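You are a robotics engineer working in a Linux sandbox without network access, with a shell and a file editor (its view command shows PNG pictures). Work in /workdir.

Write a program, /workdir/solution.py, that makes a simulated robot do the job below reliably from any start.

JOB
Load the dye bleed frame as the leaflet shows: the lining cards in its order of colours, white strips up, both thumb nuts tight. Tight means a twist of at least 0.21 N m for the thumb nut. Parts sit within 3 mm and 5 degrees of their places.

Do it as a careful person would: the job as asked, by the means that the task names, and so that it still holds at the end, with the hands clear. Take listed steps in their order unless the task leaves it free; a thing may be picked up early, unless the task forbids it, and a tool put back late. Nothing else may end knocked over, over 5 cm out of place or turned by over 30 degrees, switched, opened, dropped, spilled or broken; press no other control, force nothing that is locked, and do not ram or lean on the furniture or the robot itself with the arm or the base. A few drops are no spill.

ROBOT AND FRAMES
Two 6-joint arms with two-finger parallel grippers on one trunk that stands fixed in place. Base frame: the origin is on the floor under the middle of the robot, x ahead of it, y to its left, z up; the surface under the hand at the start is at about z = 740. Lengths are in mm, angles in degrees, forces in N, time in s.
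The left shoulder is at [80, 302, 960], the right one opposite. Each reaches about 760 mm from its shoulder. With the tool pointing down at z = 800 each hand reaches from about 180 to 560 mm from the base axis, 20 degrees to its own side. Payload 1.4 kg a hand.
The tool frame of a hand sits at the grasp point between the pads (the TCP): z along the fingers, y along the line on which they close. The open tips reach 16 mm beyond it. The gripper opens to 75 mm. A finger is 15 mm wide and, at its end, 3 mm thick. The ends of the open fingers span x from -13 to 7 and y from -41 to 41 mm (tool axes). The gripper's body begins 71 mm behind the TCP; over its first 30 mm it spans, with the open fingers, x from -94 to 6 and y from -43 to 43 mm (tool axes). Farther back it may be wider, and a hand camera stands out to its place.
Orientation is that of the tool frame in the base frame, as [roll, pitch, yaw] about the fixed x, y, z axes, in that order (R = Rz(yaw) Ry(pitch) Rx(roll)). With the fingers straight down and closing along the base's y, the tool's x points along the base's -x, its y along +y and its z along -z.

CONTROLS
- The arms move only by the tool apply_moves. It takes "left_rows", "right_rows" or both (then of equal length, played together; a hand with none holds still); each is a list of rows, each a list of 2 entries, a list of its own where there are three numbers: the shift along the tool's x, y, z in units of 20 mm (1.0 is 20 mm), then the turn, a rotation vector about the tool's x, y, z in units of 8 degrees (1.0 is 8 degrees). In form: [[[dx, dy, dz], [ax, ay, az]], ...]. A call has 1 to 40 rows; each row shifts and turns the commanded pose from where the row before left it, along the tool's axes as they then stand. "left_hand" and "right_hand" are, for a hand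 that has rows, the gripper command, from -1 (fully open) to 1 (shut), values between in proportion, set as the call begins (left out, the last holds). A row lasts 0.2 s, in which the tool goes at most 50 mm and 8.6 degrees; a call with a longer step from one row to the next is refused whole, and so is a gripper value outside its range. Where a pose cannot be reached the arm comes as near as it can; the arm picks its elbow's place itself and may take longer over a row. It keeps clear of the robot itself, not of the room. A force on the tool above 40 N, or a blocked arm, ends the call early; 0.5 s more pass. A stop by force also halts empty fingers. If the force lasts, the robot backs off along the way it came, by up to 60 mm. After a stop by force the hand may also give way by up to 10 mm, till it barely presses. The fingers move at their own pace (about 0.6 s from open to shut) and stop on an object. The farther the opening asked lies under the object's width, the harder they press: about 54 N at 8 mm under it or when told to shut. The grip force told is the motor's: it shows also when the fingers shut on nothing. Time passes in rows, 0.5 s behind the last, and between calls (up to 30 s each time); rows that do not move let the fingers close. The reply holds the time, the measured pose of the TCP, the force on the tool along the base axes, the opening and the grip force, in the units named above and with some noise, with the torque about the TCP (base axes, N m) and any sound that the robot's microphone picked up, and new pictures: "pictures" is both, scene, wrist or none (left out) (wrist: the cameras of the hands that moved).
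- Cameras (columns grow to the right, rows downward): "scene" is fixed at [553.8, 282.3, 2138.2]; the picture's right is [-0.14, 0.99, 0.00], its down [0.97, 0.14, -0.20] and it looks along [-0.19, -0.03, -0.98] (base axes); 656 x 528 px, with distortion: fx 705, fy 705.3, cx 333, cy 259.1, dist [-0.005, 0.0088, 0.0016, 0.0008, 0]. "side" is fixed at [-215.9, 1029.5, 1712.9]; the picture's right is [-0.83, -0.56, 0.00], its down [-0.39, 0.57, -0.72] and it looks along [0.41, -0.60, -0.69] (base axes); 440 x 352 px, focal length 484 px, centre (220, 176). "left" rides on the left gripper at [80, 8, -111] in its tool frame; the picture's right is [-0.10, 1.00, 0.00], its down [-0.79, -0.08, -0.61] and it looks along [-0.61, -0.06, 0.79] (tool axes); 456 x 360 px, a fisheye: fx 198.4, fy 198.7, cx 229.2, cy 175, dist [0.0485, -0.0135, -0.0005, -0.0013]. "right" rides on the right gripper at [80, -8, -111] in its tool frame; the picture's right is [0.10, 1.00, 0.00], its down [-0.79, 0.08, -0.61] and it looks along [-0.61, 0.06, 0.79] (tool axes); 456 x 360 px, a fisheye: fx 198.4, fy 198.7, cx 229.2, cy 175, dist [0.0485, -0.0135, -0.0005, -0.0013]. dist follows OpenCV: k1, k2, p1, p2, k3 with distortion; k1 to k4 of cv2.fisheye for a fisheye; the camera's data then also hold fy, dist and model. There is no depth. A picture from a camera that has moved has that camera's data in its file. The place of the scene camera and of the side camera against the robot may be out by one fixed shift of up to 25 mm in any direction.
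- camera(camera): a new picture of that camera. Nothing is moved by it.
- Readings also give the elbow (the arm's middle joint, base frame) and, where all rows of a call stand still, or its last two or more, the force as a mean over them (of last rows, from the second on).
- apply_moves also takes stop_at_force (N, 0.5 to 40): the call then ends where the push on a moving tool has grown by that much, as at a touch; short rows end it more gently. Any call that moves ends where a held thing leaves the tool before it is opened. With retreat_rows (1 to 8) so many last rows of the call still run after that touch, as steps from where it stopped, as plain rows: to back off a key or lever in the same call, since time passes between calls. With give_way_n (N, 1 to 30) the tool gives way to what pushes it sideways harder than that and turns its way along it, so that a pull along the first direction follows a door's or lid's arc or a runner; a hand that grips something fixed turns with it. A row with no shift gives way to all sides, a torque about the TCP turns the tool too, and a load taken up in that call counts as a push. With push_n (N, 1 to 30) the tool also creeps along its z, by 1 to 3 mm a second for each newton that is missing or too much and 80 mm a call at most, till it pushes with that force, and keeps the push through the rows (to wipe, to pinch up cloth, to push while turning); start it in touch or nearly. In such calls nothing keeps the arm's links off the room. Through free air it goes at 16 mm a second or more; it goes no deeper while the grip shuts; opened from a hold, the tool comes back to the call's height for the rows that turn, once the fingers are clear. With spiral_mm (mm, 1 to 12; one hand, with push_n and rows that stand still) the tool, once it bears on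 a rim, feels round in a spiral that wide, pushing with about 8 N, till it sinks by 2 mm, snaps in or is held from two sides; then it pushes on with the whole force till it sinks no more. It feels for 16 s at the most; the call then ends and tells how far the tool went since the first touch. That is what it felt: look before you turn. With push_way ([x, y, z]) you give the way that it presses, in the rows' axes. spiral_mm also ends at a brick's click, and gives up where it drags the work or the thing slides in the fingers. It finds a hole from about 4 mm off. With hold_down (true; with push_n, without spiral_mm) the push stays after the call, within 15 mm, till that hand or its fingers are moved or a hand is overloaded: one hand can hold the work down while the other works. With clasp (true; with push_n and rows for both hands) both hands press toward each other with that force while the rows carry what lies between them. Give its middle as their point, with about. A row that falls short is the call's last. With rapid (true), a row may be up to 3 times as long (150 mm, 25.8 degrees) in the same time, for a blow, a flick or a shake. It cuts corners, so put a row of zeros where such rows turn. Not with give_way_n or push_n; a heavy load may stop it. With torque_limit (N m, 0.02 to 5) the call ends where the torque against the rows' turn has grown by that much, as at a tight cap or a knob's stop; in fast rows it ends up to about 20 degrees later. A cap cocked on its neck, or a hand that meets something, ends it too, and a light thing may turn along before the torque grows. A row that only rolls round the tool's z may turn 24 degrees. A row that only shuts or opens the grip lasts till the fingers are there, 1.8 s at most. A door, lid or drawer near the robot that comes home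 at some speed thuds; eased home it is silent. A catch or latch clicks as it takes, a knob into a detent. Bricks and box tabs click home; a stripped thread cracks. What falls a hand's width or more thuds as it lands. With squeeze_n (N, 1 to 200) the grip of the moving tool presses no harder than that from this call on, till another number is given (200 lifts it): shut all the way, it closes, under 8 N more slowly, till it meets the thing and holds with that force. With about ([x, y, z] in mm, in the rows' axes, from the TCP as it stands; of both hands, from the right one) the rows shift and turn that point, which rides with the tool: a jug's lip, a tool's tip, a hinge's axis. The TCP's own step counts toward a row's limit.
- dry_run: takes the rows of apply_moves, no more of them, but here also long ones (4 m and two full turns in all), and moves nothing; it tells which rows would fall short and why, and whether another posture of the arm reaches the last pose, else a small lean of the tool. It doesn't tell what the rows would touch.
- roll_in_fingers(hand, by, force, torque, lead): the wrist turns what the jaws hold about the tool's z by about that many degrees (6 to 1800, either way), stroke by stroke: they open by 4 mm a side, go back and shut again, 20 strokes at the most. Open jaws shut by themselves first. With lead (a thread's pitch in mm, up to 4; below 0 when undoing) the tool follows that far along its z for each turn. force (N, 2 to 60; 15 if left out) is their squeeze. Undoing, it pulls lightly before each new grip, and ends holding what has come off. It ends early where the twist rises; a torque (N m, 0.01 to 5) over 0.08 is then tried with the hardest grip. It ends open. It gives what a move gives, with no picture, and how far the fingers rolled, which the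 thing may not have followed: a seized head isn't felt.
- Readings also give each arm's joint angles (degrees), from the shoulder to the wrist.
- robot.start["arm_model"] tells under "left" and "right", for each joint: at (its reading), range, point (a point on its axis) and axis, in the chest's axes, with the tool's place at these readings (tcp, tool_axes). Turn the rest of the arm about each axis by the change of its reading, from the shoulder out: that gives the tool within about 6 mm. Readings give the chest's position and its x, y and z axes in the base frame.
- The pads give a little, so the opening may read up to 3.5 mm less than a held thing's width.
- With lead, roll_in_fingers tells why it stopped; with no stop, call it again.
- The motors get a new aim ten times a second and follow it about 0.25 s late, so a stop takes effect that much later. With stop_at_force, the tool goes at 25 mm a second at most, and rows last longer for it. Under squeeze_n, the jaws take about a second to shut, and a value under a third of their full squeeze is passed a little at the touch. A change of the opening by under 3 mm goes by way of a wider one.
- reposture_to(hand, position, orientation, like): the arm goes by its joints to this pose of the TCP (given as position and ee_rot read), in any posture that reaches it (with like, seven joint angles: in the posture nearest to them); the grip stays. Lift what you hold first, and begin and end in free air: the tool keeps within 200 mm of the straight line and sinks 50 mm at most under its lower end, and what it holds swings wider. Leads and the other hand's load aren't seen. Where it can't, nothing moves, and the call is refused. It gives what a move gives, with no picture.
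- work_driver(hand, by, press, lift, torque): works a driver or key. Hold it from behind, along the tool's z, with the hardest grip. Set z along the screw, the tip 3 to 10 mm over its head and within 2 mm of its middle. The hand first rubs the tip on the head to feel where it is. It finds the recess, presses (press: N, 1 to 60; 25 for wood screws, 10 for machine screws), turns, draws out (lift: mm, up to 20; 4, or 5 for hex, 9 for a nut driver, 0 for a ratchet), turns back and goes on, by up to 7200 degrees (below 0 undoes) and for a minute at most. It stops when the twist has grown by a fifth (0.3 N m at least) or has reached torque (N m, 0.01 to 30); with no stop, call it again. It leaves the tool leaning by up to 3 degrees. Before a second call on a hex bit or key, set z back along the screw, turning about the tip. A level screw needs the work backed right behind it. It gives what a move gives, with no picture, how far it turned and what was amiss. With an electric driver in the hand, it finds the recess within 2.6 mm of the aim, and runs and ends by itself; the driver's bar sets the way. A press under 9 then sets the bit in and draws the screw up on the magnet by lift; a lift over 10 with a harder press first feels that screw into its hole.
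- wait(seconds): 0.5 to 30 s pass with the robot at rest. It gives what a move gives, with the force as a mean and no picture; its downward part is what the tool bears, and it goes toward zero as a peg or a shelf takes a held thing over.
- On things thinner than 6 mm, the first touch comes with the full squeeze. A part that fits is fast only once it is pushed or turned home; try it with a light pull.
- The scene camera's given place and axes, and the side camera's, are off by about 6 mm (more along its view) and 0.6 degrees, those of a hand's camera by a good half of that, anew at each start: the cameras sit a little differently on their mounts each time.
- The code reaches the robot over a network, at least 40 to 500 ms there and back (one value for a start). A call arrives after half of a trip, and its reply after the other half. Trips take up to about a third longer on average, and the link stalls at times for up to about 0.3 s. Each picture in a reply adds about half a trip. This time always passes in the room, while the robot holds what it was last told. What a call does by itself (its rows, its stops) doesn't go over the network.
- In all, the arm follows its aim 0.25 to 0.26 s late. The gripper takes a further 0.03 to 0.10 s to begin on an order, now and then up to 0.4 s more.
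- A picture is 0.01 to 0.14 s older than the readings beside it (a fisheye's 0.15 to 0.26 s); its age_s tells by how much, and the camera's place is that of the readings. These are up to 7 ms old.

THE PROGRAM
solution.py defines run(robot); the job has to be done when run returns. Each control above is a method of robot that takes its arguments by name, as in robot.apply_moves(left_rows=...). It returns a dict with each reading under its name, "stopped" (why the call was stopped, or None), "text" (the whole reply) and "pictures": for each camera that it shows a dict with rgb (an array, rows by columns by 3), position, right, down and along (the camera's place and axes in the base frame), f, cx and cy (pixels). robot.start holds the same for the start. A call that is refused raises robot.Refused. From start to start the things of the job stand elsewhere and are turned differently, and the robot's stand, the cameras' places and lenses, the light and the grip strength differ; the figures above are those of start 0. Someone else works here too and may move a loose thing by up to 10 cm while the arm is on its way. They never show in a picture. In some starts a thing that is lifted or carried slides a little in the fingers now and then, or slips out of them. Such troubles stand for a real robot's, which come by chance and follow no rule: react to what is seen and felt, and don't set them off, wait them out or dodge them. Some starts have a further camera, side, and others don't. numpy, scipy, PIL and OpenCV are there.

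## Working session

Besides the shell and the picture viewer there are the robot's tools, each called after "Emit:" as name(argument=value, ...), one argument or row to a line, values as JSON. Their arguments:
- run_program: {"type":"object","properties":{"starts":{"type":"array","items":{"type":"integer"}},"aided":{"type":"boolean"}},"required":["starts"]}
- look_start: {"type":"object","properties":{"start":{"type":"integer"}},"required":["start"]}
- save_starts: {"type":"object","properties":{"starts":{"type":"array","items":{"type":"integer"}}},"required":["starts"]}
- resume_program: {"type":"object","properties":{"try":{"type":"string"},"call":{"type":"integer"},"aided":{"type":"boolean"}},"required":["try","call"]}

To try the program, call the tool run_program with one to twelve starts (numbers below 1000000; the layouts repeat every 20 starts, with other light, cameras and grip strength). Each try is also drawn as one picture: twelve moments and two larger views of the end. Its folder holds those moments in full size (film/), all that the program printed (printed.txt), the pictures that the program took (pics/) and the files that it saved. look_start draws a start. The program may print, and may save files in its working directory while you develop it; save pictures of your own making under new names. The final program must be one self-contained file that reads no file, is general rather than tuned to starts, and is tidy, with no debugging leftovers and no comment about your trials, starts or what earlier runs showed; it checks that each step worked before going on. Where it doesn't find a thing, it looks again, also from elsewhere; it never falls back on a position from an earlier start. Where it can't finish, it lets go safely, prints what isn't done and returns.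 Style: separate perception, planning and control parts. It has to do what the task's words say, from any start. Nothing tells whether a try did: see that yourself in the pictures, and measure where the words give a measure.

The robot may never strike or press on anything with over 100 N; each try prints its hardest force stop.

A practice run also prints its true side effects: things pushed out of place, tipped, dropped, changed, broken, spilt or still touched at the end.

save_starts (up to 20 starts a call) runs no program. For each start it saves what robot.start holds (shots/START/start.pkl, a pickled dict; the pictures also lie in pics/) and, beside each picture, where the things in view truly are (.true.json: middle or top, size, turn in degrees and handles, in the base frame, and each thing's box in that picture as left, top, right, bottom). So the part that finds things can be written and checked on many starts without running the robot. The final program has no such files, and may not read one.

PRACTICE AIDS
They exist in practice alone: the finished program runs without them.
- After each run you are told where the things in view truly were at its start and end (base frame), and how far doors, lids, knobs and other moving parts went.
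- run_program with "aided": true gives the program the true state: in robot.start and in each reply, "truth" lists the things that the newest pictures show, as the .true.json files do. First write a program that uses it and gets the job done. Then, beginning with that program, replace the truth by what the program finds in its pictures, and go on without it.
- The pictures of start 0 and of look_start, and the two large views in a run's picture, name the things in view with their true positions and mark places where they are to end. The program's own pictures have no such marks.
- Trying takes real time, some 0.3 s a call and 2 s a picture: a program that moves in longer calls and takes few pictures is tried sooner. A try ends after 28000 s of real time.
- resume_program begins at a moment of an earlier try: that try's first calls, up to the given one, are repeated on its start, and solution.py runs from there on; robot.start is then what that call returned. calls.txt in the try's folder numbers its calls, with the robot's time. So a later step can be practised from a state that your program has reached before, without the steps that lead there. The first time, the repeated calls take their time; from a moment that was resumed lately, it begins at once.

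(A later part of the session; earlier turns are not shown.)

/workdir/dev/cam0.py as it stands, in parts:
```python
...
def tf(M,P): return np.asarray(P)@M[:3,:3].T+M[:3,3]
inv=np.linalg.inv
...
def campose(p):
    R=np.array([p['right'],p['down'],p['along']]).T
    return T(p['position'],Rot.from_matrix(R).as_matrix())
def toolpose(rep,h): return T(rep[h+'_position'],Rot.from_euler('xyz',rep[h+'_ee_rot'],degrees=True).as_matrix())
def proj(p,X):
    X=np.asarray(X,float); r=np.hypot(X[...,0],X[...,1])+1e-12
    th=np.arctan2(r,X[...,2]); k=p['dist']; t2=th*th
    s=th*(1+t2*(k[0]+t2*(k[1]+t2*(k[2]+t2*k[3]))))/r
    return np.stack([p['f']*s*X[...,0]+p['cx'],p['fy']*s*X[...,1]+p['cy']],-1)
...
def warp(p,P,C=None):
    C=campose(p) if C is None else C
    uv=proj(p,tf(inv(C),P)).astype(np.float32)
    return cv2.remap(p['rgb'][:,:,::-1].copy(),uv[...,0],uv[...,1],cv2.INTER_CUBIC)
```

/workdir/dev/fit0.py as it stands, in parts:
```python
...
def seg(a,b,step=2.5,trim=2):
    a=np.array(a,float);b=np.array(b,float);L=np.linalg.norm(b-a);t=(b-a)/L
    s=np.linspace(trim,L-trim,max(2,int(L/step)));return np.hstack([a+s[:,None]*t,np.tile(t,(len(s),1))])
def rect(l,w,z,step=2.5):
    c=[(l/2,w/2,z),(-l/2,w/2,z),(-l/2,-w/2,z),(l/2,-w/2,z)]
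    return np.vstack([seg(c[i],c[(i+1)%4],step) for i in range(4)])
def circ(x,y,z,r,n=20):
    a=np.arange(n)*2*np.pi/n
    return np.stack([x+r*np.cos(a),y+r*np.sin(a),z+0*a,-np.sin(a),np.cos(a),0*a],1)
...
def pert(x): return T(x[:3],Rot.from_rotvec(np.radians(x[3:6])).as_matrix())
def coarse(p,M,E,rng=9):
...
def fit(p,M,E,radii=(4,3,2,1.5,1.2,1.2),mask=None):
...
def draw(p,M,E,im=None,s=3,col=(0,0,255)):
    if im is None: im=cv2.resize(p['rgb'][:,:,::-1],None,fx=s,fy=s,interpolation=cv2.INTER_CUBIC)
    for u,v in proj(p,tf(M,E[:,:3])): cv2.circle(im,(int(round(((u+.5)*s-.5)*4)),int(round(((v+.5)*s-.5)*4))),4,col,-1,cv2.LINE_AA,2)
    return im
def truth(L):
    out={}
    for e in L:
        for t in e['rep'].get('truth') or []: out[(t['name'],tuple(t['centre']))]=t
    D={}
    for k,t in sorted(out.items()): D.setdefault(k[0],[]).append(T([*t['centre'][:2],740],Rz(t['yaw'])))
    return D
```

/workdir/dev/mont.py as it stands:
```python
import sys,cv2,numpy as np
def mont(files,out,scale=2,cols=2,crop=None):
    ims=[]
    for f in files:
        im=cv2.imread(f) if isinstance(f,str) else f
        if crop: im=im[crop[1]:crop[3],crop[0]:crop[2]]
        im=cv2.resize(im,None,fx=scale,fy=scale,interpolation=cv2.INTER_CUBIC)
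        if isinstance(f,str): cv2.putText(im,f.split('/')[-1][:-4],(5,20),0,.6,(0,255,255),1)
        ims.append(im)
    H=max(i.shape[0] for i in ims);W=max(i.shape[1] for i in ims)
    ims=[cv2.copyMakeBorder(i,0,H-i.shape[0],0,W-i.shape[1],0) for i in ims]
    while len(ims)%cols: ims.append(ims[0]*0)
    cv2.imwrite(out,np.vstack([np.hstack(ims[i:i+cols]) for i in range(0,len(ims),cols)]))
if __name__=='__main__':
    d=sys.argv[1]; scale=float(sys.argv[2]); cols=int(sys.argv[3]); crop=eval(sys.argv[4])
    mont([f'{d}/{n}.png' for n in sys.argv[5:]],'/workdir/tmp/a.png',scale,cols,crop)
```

View /workdir/tmp/a.png

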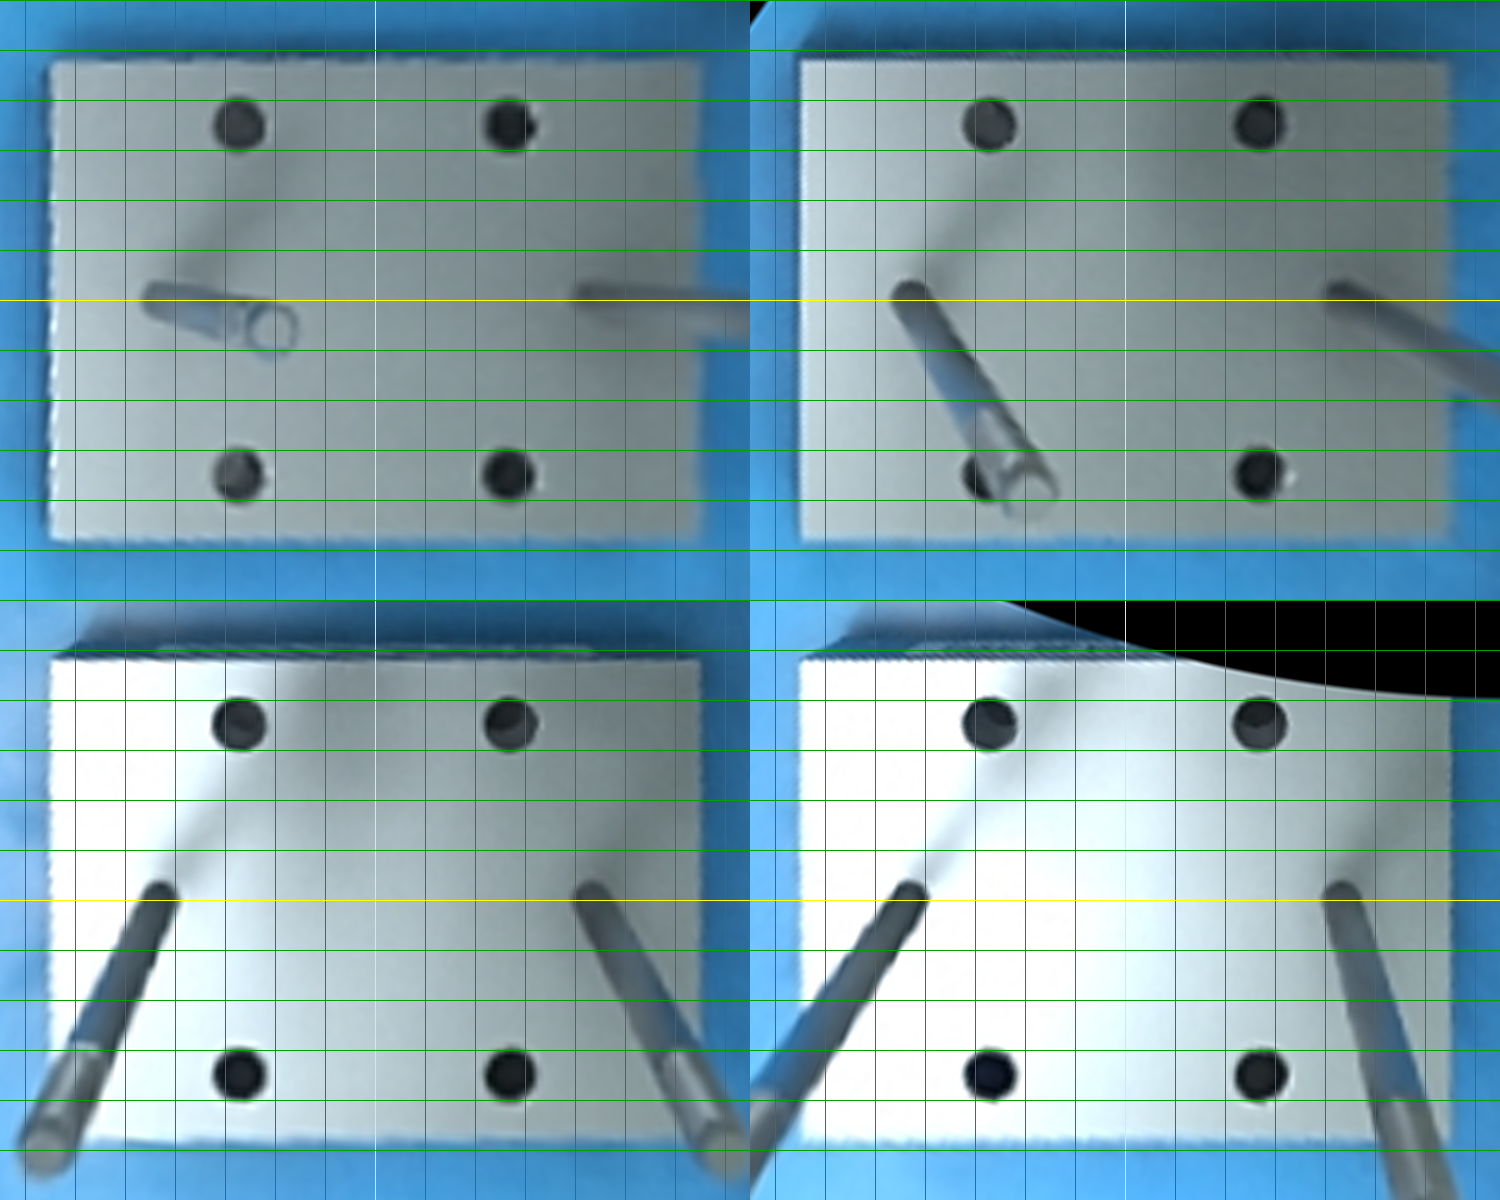

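```bash
cd /workdir && cat > dev/an1.py <<'E'
import pickle,sys
sys.path.insert(0,'dev')
from fit0 import *
def cyl(M,x,y,z0,z1,r,step=3):
    c=inv(M)[:3,3];d=np.array([x,y])-c[:2];L=np.linalg.norm(d);d/=L;a=np.arccos(r/L);out=[]
    for sg in(1,-1):
        u=-d*np.cos(a)+sg*np.array([-d[1],d[0]])*np.sin(a);q=np.array([x,y])+r*u
        out.append(seg([*q,z0],[*q,z1],step,0) if sg<0 else seg([*q,z1],[*q,z0],step,0))
    return np.vstack(out)
H=16
def baseE(M,x=(27,35,5.4,43,3.6,130,96)):
    return np.vstack([rect(x[5],x[6],H)[:176]]*0+[rect(130,96,H)*[x[5]/130,x[6]/96,1,1,1,1]]+[circ(a*x[0],b*x[1],H,x[2]) for a in(1,-1) for b in(1,-1)]+[cyl(M,a*x[3],0,H+5,70,x[4]) for a in(1,-1)])
if __name__=='__main__':
  for run in ['0','10','2']:
    L=pickle.load(open(f'runs/005_start{run}/log.pkl','rb'));D=truth(L)
    V=[];ims=[]
    for e in [e for e in L if e['tag'].startswith('base')]:
        p=e['rep']['pictures']['left'];M0=inv(campose(p))@D['frame base'][0]
        M=coarse(p,M0,baseE(M0)[:260]);M,info=fit(p,M,baseE)
        V.append((p,M,info));ims.append(draw(p,M,baseE(M),s=1))
        Ct=D['frame base'][0]@inv(M);C=campose(p);dT=Ct@inv(C);tcp=np.array(e['rep']['left_position'])
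        print(run,'res %.2f'%np.median(abs(info['res'])),'cam',Ct[:3,3]-C[:3,3],'tcp',tf(dT,tcp)-tcp,'rot',np.degrees(Rot.from_matrix(dT[:3,:3]).as_rotvec()),e['rep']['left_joint angles'])
    def f(x):
        sh=np.r_[x[:5],130,96]
        return np.concatenate([(((proj(p,tf(M@pert(x[5+6*i:11+6*i]),baseE(M,sh)[:,:3]))-I['tg'])*I['n']).sum(1))[I['ok']] for i,(p,M,I) in enumerate(V[:8])])
    r=least_squares(f,np.r_[27,35,5.4,43,3.6,np.zeros(48)],loss='cauchy',f_scale=.2,max_nfev=15);print(r.x[:5])
E
python3 dev/an1.py
```

```text
0 res 0.16 cam [ 0.75  1.33 -3.99] tcp [ 1.23  4.3  -3.66] rot [ 2.23 -0.31 -0.46] [-2.4, 36.4, 0.0, 73.5, 60.4, 89.8, -2.5]
0 res 0.15 cam [ 1.13  0.21 -3.64] tcp [ 1.27  3.27 -3.62] rot [ 2.23 -0.1   0.18] [-2.5, 31.1, 0.0, 94.6, 30.2, 89.2, -2.5]
0 res 0.14 cam [-0.52 -0.75 -5.61] tcp [-0.11  2.46 -3.35] rot [ 2.48 -0.11 -0.29] [-2.4, 34.0, 0.0, 86.8, 45.5, 96.6, 26.5]
0 res 0.12 cam [-4.58 -2.36 -7.15] tcp [-2.68  0.11 -3.14] rot [ 2.51 -0.06 -1.15] [-4.8, 35.6, 0.0, 83.9, 51.4, 102.1, 53.9]
0 res 0.14 cam [-4.28 -4.08 -7.93] tcp [-2.59 -0.76 -3.5 ] rot [ 2.37  0.3  -1.13] [-6.1, 35.6, 0.0, 83.7, 58.3, 104.6, 83.0]
0 res 0.13 cam [-3.73 -6.03 -9.48] tcp [-2.97 -1.16 -5.66] rot [ 2.64  0.45 -1.1 ] [-12.2, 38.0, 0.0, 80.7, 61.0, 90.2, 77.9]
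0 res 0.12 cam [-4.64 -1.17 -6.42] tcp [-3.02  1.09 -2.63] rot [ 1.78  0.25 -0.91] [-2.5, 38.2, 0.0, 82.1, 62.7, 114.4, 98.2]
0 res 0.12 cam [-2.18 -2.48 -7.83] tcp [-0.77  1.24 -5.17] rot [ 2.53 -0.22 -1.03] [-6.2, 40.5, 0.0, 74.3, 64.9, 90.1, 38.8]
0 res 0.16 cam [ 0.51  0.19 -5.02] tcp [ 1.46  3.47 -4.43] rot [ 2.23 -0.51 -0.73] [-2.5, 41.7, 0.0, 74.6, 63.5, 90.2, -1.7]
0 res 0.14 cam [ 2.   -3.55 -1.19] tcp [ 2.18  0.44 -3.51] rot [ 2.83 -0.29 -0.29] [-2.4, 35.2, 0.0, 85.8, 46.8, 82.4, -31.2]
0 res 0.12 cam [ 2.52 -2.95  0.81] tcp [ 2.76  0.84 -3.03] rot [ 2.66 -0.57 -0.4 ] [-0.2, 35.3, 0.0, 84.4, 52.4, 77.2, -58.6]
0 res 0.17 cam [ 5.19 -4.72  1.79] tcp [ 4.02 -0.58 -2.86] rot [ 2.57 -0.21 -0.83] [1.3, 35.3, 0.0, 84.3, 60.0, 75.2, -88.1]
0 res 0.14 cam [ 5.81 -4.94  1.41] tcp [ 4.98 -0.8  -1.42] rot [ 2.05 -0.21 -0.91] [7.2, 36.2, 0.0, 83.7, 59.8, 89.5, -82.9]
0 res 0.15 cam [ 5.11 -7.29  1.04] tcp [ 3.14 -3.34 -4.46] rot [ 2.63 -0.57 -1.35] [-2.3, 38.9, 0.0, 81.2, 65.4, 65.9, -103.6]
0 res 0.14 cam [ 2.87 -2.8  -1.12] tcp [ 2.62 -0.8  -4.66] rot [ 2.4  -0.26 -0.31] [-7.0, 25.6, 0.0, 93.2, 42.3, 66.3, -48.6]
0 res 0.17 cam [ 0.92  1.68 -4.01] tcp [ 1.36  4.   -3.62] rot [ 1.94 -0.32 -0.31] [-2.7, 33.2, 0.0, 87.6, 43.7, 88.9, -2.4]
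[27.13 35.07  5.29 43.16  3.89]
10 res 0.14 cam [ 2.68  7.64 -4.14] tcp [ 0.65  6.04 -6.08] rot [ 0.35  1.08 -1.27] [9.4, 35.0, 0.0, 75.2, 59.7, 91.4, 9.3]
10 res 0.13 cam [ 3.71  6.11 -5.52] tcp [ 2.19  4.76 -7.94] rot [ 0.91  1.1  -1.19] [10.1, 29.5, 0.0, 96.3, 30.3, 94.2, 9.3]
10 res 0.14 cam [-1.17  5.7  -6.23] tcp [-1.62  4.36 -7.43] rot [ 0.89  1.1  -1.57] [10.2, 33.0, 0.0, 87.9, 47.0, 99.3, 38.8]
10 res 0.14 cam [-2.68  2.22 -5.23] tcp [-2.69  1.24 -6.2 ] rot [ 0.53  1.62 -1.63] [7.7, 34.0, 0.0, 86.1, 53.6, 103.5, 66.2]
10 res 0.09 cam [-3.59 -1.12 -6.07] tcp [-2.8  -0.91 -5.7 ] rot [ 0.36  1.57 -1.71] [6.7, 34.0, 0.0, 86.1, 61.2, 104.8, 96.3]
10 res 0.11 cam [-3.14 -1.56 -7.  ] tcp [-3.43 -1.17 -6.74] rot [ 0.32  1.35 -1.62] [0.3, 34.0, 0.0, 88.4, 57.9, 90.6, 90.4]
10 res 0.12 cam [-2.2   0.17 -6.45] tcp [-1.57  0.76 -5.53] rot [ 0.29  1.64 -1.24] [9.9, 38.4, 0.0, 81.8, 68.4, 113.0, 111.7]
10 res 0.15 cam [-1.87  3.63 -5.89] tcp [-2.28  2.62 -6.59] rot [ 0.42  0.97 -1.61] [6.1, 37.3, 0.0, 79.2, 62.8, 90.5, 51.4]
10 res 0.18 cam [ 3.67  5.75 -4.55] tcp [ 1.46  4.89 -6.13] rot [ 0.57  1.05 -1.37] [9.7, 39.5, 0.0, 77.3, 62.4, 90.3, 10.2]
10 res 0.18 cam [ 6.88  5.28 -4.63] tcp [ 3.49  4.24 -7.22] rot [ 0.71  1.22 -1.42] [10.0, 33.7, 0.0, 88.3, 44.7, 85.3, -19.0]
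10 res 0.14 cam [ 8.13  3.02 -4.02] tcp [ 4.75  3.32 -6.18] rot [ 0.9   0.82 -1.28] [12.4, 33.9, 0.0, 86.5, 48.7, 79.3, -45.9]
10 res 0.13 cam [ 7.94  0.29 -4.47] tcp [ 4.86  1.46 -5.63] rot [ 0.66  0.49 -1.27] [14.1, 34.4, 0.0, 85.5, 56.0, 76.1, -74.8]
10 res 0.11 cam [ 9.87 -0.45 -4.67] tcp [ 5.82  1.09 -5.47] rot [ 0.68  1.03 -1.44] [19.8, 38.8, 0.0, 79.3, 61.4, 89.4, -70.4]
10 res 0.17 cam [ 7.71 -3.9  -4.91] tcp [ 4.29 -2.32 -6.09] rot [ 0.64  0.2  -1.59] [10.6, 37.4, 0.0, 84.7, 58.1, 65.6, -89.3]
10 res 0.15 cam [ 5.43  0.44 -5.55] tcp [ 3.09 -0.08 -7.93] rot [ 1.23  0.24 -1.26] [6.8, 21.5, 0.0, 99.4, 35.6, 71.7, -34.9]
10 res 0.18 cam [ 3.88  6.9  -4.56] tcp [ 1.75  5.38 -6.99] rot [ 0.67  1.24 -1.37] [9.9, 32.1, 0.0, 89.7, 42.9, 92.1, 9.2]
[27.06 35.01  5.18 43.07  3.88]
2 res 0.22 cam [-6.7  -3.59 -3.58] tcp [-5.57  0.47 -2.73] rot [-1.01 -0.43  3.39] [3.1, 33.5, 0.0, 77.7, 59.2, 90.1, 3.0]
2 res 0.24 cam [-6.18 -2.26 -3.87] tcp [-5.6   1.38 -3.26] rot [-1.7  -0.19  2.76] [3.3, 29.0, 0.0, 97.4, 29.4, 91.1, 3.0]
2 res 0.23 cam [-3.33 -3.24 -2.64] tcp [-4.66 -0.85 -2.83] rot [-1.83 -0.77  3.1 ] [3.5, 32.2, 0.0, 89.4, 45.3, 97.8, 32.3]
2 res 0.26 cam [ 0.42 -5.45 -1.44] tcp [-2.76 -4.85 -2.98] rot [-1.6  -0.83  2.98] [1.2, 33.8, 0.0, 86.6, 51.9, 102.4, 59.4]
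2 res 0.18 cam [ 4.16 -1.67  1.21] tcp [ 0.08 -4.58 -2.47] rot [-2.1  -1.05  3.17] [-0.2, 33.8, 0.0, 86.4, 59.1, 104.7, 89.0]
2 res 0.20 cam [ 3.52 -0.79  1.7 ] tcp [ 0.14 -3.57 -0.45] rot [-1.59 -0.52  3.17] [-6.3, 34.0, 0.0, 86.6, 58.8, 90.4, 83.8]
2 res 0.19 cam [6.65 1.86 0.55] tcp [ 0.73 -1.78 -4.04] rot [-2.05 -1.45  3.8 ] [3.3, 37.4, 0.0, 83.5, 64.6, 113.7, 104.4]
2 res 0.22 cam [-0.59 -6.76 -1.48] tcp [-2.8  -3.98 -1.39] rot [-0.62 -0.61  3.71] [-0.5, 37.9, 0.0, 78.7, 62.8, 90.1, 44.6]
2 res 0.24 cam [-8.12 -2.83 -5.02] tcp [-5.91  0.81 -3.55] rot [-0.83 -0.98  3.68] [3.2, 39.6, 0.0, 77.6, 62.4, 90.1, 4.2]
2 res 0.26 cam [-9.99 -0.9  -5.49] tcp [-5.92  2.5  -3.59] rot [-1.05 -0.55  3.22] [3.5, 33.6, 0.0, 88.5, 45.2, 83.7, -25.0]
2 res 0.24 cam [-10.34   4.61  -4.95] tcp [-4.54  5.89 -2.99] rot [-1.11 -0.13  3.37] [5.9, 33.6, 0.0, 86.5, 50.3, 78.2, -52.4]
2 res 0.20 cam [-8.98 10.92 -6.06] tcp [-1.96  8.32 -3.08] rot [-1.59 -0.32  3.47] [7.2, 33.9, 0.0, 86.2, 57.5, 75.3, -81.6]
2 res 0.18 cam [-7.8  12.31 -6.23] tcp [-1.83  8.   -3.14] rot [-2.11 -0.53  3.35] [13.4, 36.1, 0.0, 83.8, 59.4, 89.3, -76.6]
2 res 0.20 cam [-6.75  8.08 -5.21] tcp [-0.32  5.3  -2.68] rot [-1.22  0.01  3.12] [3.8, 36.0, 0.0, 85.0, 60.5, 65.6, -96.6]
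2 res 0.26 cam [-9.9  -0.51 -6.12] tcp [-5.82  1.29 -3.14] rot [-1.65 -0.16  2.36] [-0.7, 22.5, 0.0, 98.0, 38.3, 68.4, -42.1]
2 res 0.24 cam [-8.6  -2.84 -6.66] tcp [-6.42  1.01 -4.2 ] rot [-1.49 -1.21  3.22] [3.3, 31.2, 0.0, 91.2, 41.9, 90.7, 3.2]
[27.05 34.9   4.82 43.    3.81]
```

```bash
cd /workdir && cat > dev/an2.py <<'E'
import pickle,sys
sys.path.insert(0,'dev')
from an1 import *
import fit0
def tE(M,E): return np.c_[tf(M,E[:,:3]),E[:,3:6]@M[:3,:3].T]
def grid(p,M,z,xr,yr,s=3):
    X,Y=np.meshgrid(np.arange(xr[0],xr[1],1/s),np.arange(yr[0],yr[1],1/s))
    im=warp(p,np.stack([X,Y,0*X+z],-1),inv(M))
    for x in range(xr[0],xr[1],10): cv2.line(im,((x-xr[0])*s,0),((x-xr[0])*s,2000),(0,255,255) if x%50==0 else (0,160,0),1)
    for y in range(yr[0],yr[1],10): cv2.line(im,(0,(y-yr[0])*s),(2000,(y-yr[0])*s),(0,255,255) if y%50==0 else (0,160,0),1)
    return im
if __name__=='__main__':
    for g in (1,1.6,2.2):
      def prep(p):
        if p.get('g')!=g: p['g']=g;p['img']=cv2.GaussianBlur(255*(p['rgb'].astype(np.float32)/255)**g,(0,0),.6)
        return p['img']
      fit0.prep=prep
      for run in ['0','10','2']:
        L=pickle.load(open(f'runs/005_start{run}/log.pkl','rb'));D=truth(L);V=[]
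        for e in [e for e in L if e['tag'].startswith('base')][:8]:
            p=e['rep']['pictures']['left'];M0=inv(campose(p))@D['frame base'][0]
            M=coarse(p,M0,baseE(M0)[:260]);M,info=fit(p,M,baseE);V.append((p,M,info))
        def f(x):
            sh=np.r_[x[:5],130,96]
            return np.concatenate([(((proj(p,tf(M@pert(x[5+6*i:11+6*i]),baseE(M,sh)[:,:3]))-I['tg'])*I['n']).sum(1))[I['ok']] for i,(p,M,I) in enumerate(V[:8])])
        r=least_squares(f,np.r_[27,35,5.4,43,3.6,np.zeros(48)],loss='cauchy',f_scale=.2,max_nfev=15);print(g,run,r.x[:5],np.median(abs(r.fun)))
E
python3 dev/an2.py
python3 - <<'E'
import pickle,sys
sys.path.insert(0,'/workdir/dev')
from an2 import *
L=pickle.load(open('/workdir/runs/005_start0/log.pkl','rb'));D=truth(L)
out=[]
e=[e for e in L if e['tag'].startswith('plates')][0];p=e['rep']['pictures']['left']
P=D['acrylic plate'];O=P[3].copy();O[:3,3]=(P[3][:3,3]+P[2][:3,3])/2
print([ (inv(O)@q)[:2,3] for q in P])
E=np.vstack([tE(inv(O)@q,rect(76,58,18)) for q in P]);M=coarse(p,inv(campose(p))@O,E);M,I=fit(p,M,E)
out.append(grid(p,M,4,(-120,120),(-170,170)))
e=[e for e in L if e['tag'].startswith('cards')][6];p=e['rep']['pictures']['right']
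P=[D[c+' lining card'][0] for c in('red','yellow','green','purple')];O=P[0].copy();O[:3,3]=(P[0][:3,3]+P[1][:3,3])/2
print([ (inv(O)@q)[:2,3] for q in P])
E=np.vstack([tE(inv(O)@q,rect(75,57,15)) for q in P]);M=coarse(p,inv(campose(p))@O,E);M,I=fit(p,M,E)
out.append(grid(p,M,20,(-120,120),(-170,170)))
cv2.imwrite('/workdir/tmp/a.png',np.hstack(out))
E
```

```text
1 0 [27.13 35.07  5.29 43.16  3.89] 0.10953706284386902
1 10 [27.06 35.01  5.18 43.07  3.88] 0.10550650526809288
1 2 [27.05 34.9   4.82 43.    3.81] 0.16137229530518013
1.6 0 [27.14 35.13  5.42 43.21  3.94] 0.10771558129813001
1.6 10 [27.09 35.09  5.36 43.13  3.96] 0.10181903306412807
1.6 2 [27.09 35.05  5.17 43.16  3.95] 0.1430490587006846
2.2 0 [27.14 35.17  5.52 43.25  4.  ] 0.10793661996531062
2.2 10 [27.12 35.15  5.5  43.18  4.03] 0.10003772257634615
2.2 2 [27.14 35.14  5.43 43.26  4.08] 0.13540371874249812
[array([ -55.15, -100.41]), array([  54.99, -100.91]), array([-55.07,   0.25]), array([55.07, -0.25]), array([55.72, 99.11])]
[array([55.08,  0.12]), array([-55.08,  -0.12]), array([ -55.32, -100.24]), array([  54.84, -100.01])]
```

View /workdir/tmp/a.png

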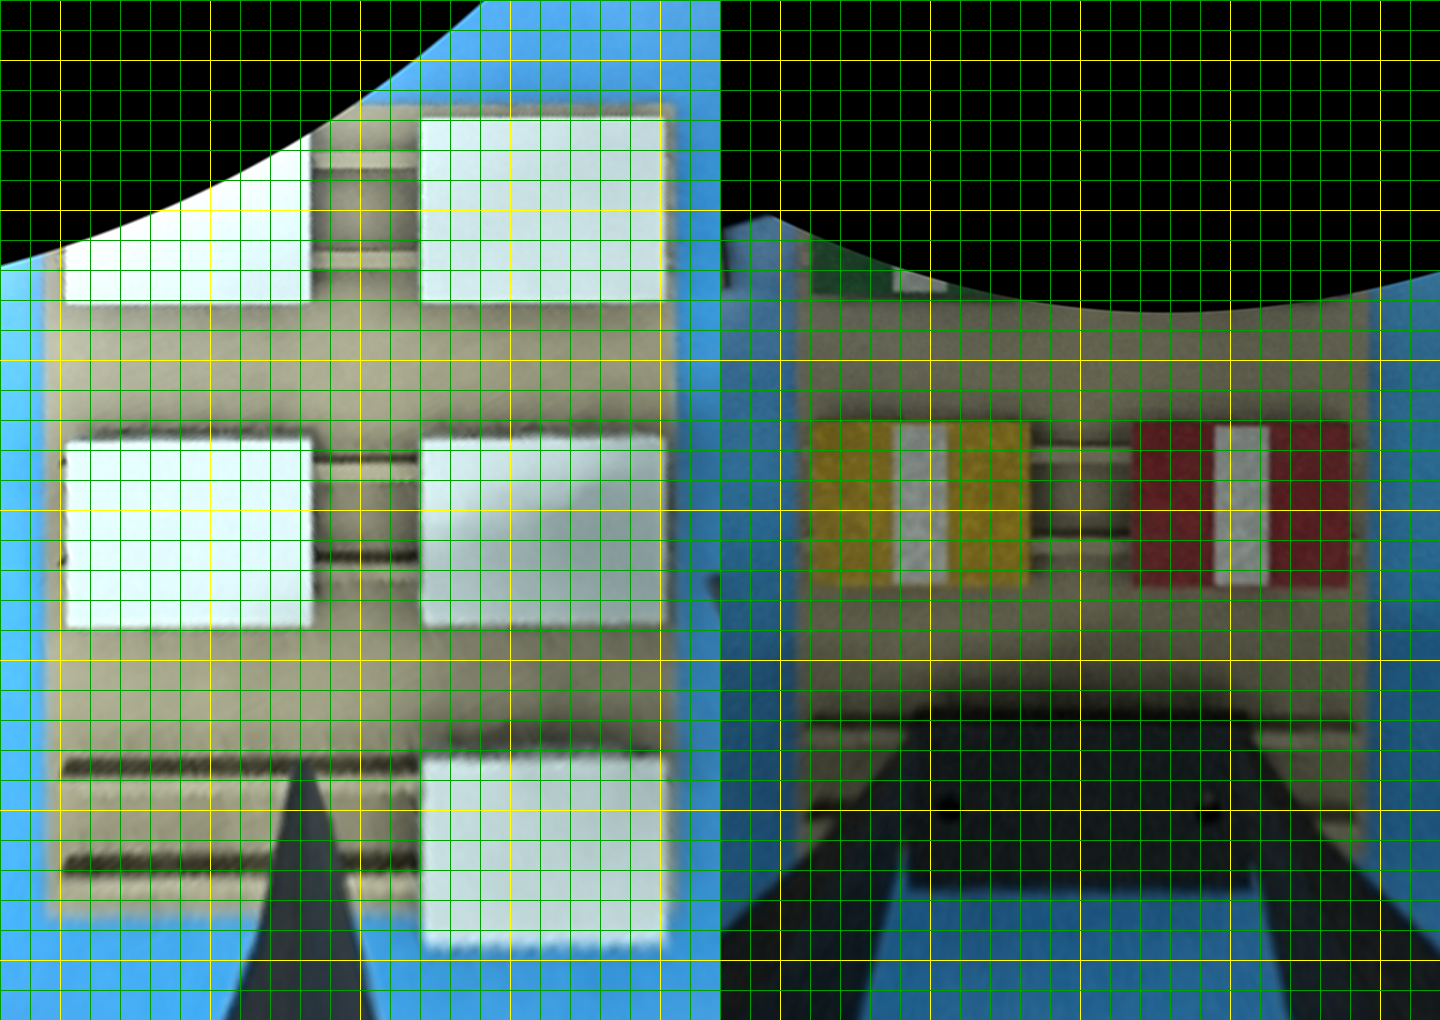

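```bash
cd /workdir && python3 - <<'E'
import pickle,sys
sys.path.insert(0,'dev')
from fit0 import *
from mont import mont
ims=[];PP=[]
for i in range(40):
    s=pickle.load(open(f'shots/{i}/start.pkl','rb'))
    p=s['pictures']['left'];X=inv(toolpose(s,'left'))@campose(p);PP.append(np.r_[X[:3,3],np.degrees(Rot.from_matrix(X[:3,:3]).as_rotvec())])
    if i<12:
        E=np.array([[x,y,z,1,0,0] for y in(37.5,-37.5) for x,z in[(6.5,16),(-3,16),(6.5,0),(6.5,-20),(6.5,-40),(-17,0),(-33,-20),(-44,-32)]],float)
        im=draw(p,inv(X),E,s=3)[130*3:270*3,120*3:340*3];ims.append(im)
PP=np.array(PP);print(PP.mean(0),PP.std(0))
mont(ims,'tmp/a.png',1,3)
E
```

```text
[  80.49    7.87 -111.81  -28.44  -31.39   91.77] [1.01 0.89 0.2  0.07 0.05 0.05]
```

View /workdir/tmp/a.png

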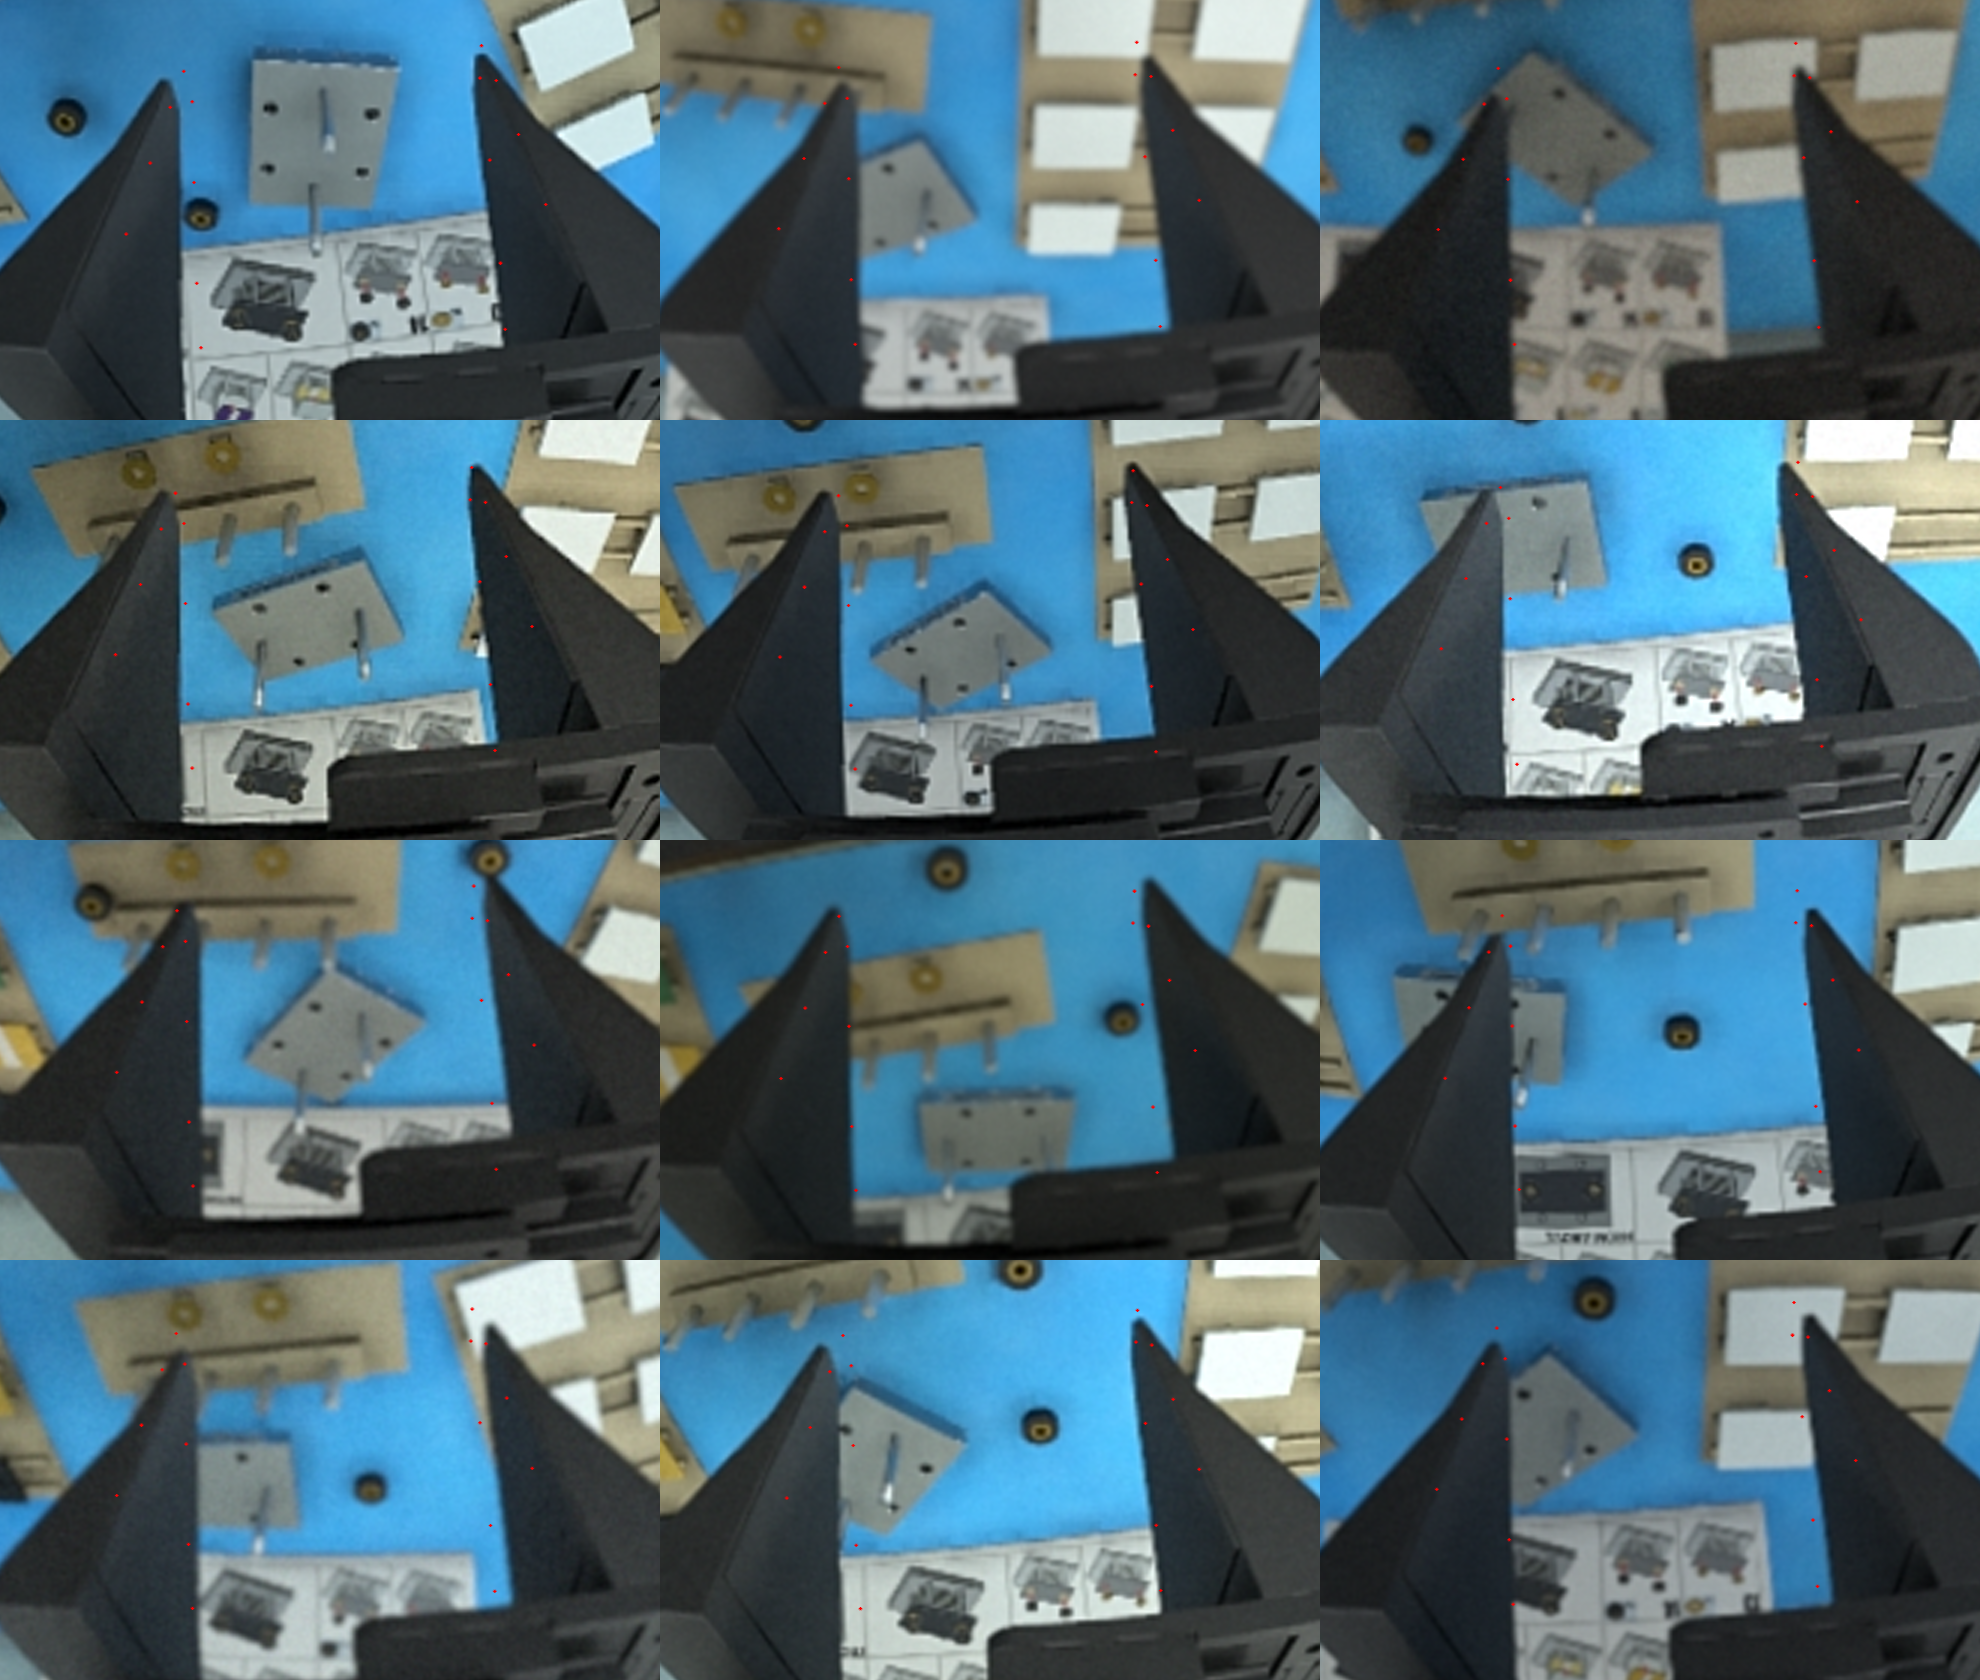

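```bash
cd /workdir && python3 - <<'E'
import pickle,sys
sys.path.insert(0,'dev')
from fit0 import *
from mont import mont
ims=[cv2.imread(f'runs/003_start0/pics/{n}.png') for n in['010_left','017_left','016_left']]+[cv2.imread('shots/5/pics/000_right.png')]
ims=[(255*(i/255.)**.6).astype(np.uint8) for i in ims]
mont(ims,'tmp/a.png',5,2,(130,135,330,275))
E
```

```text
(no output)
```

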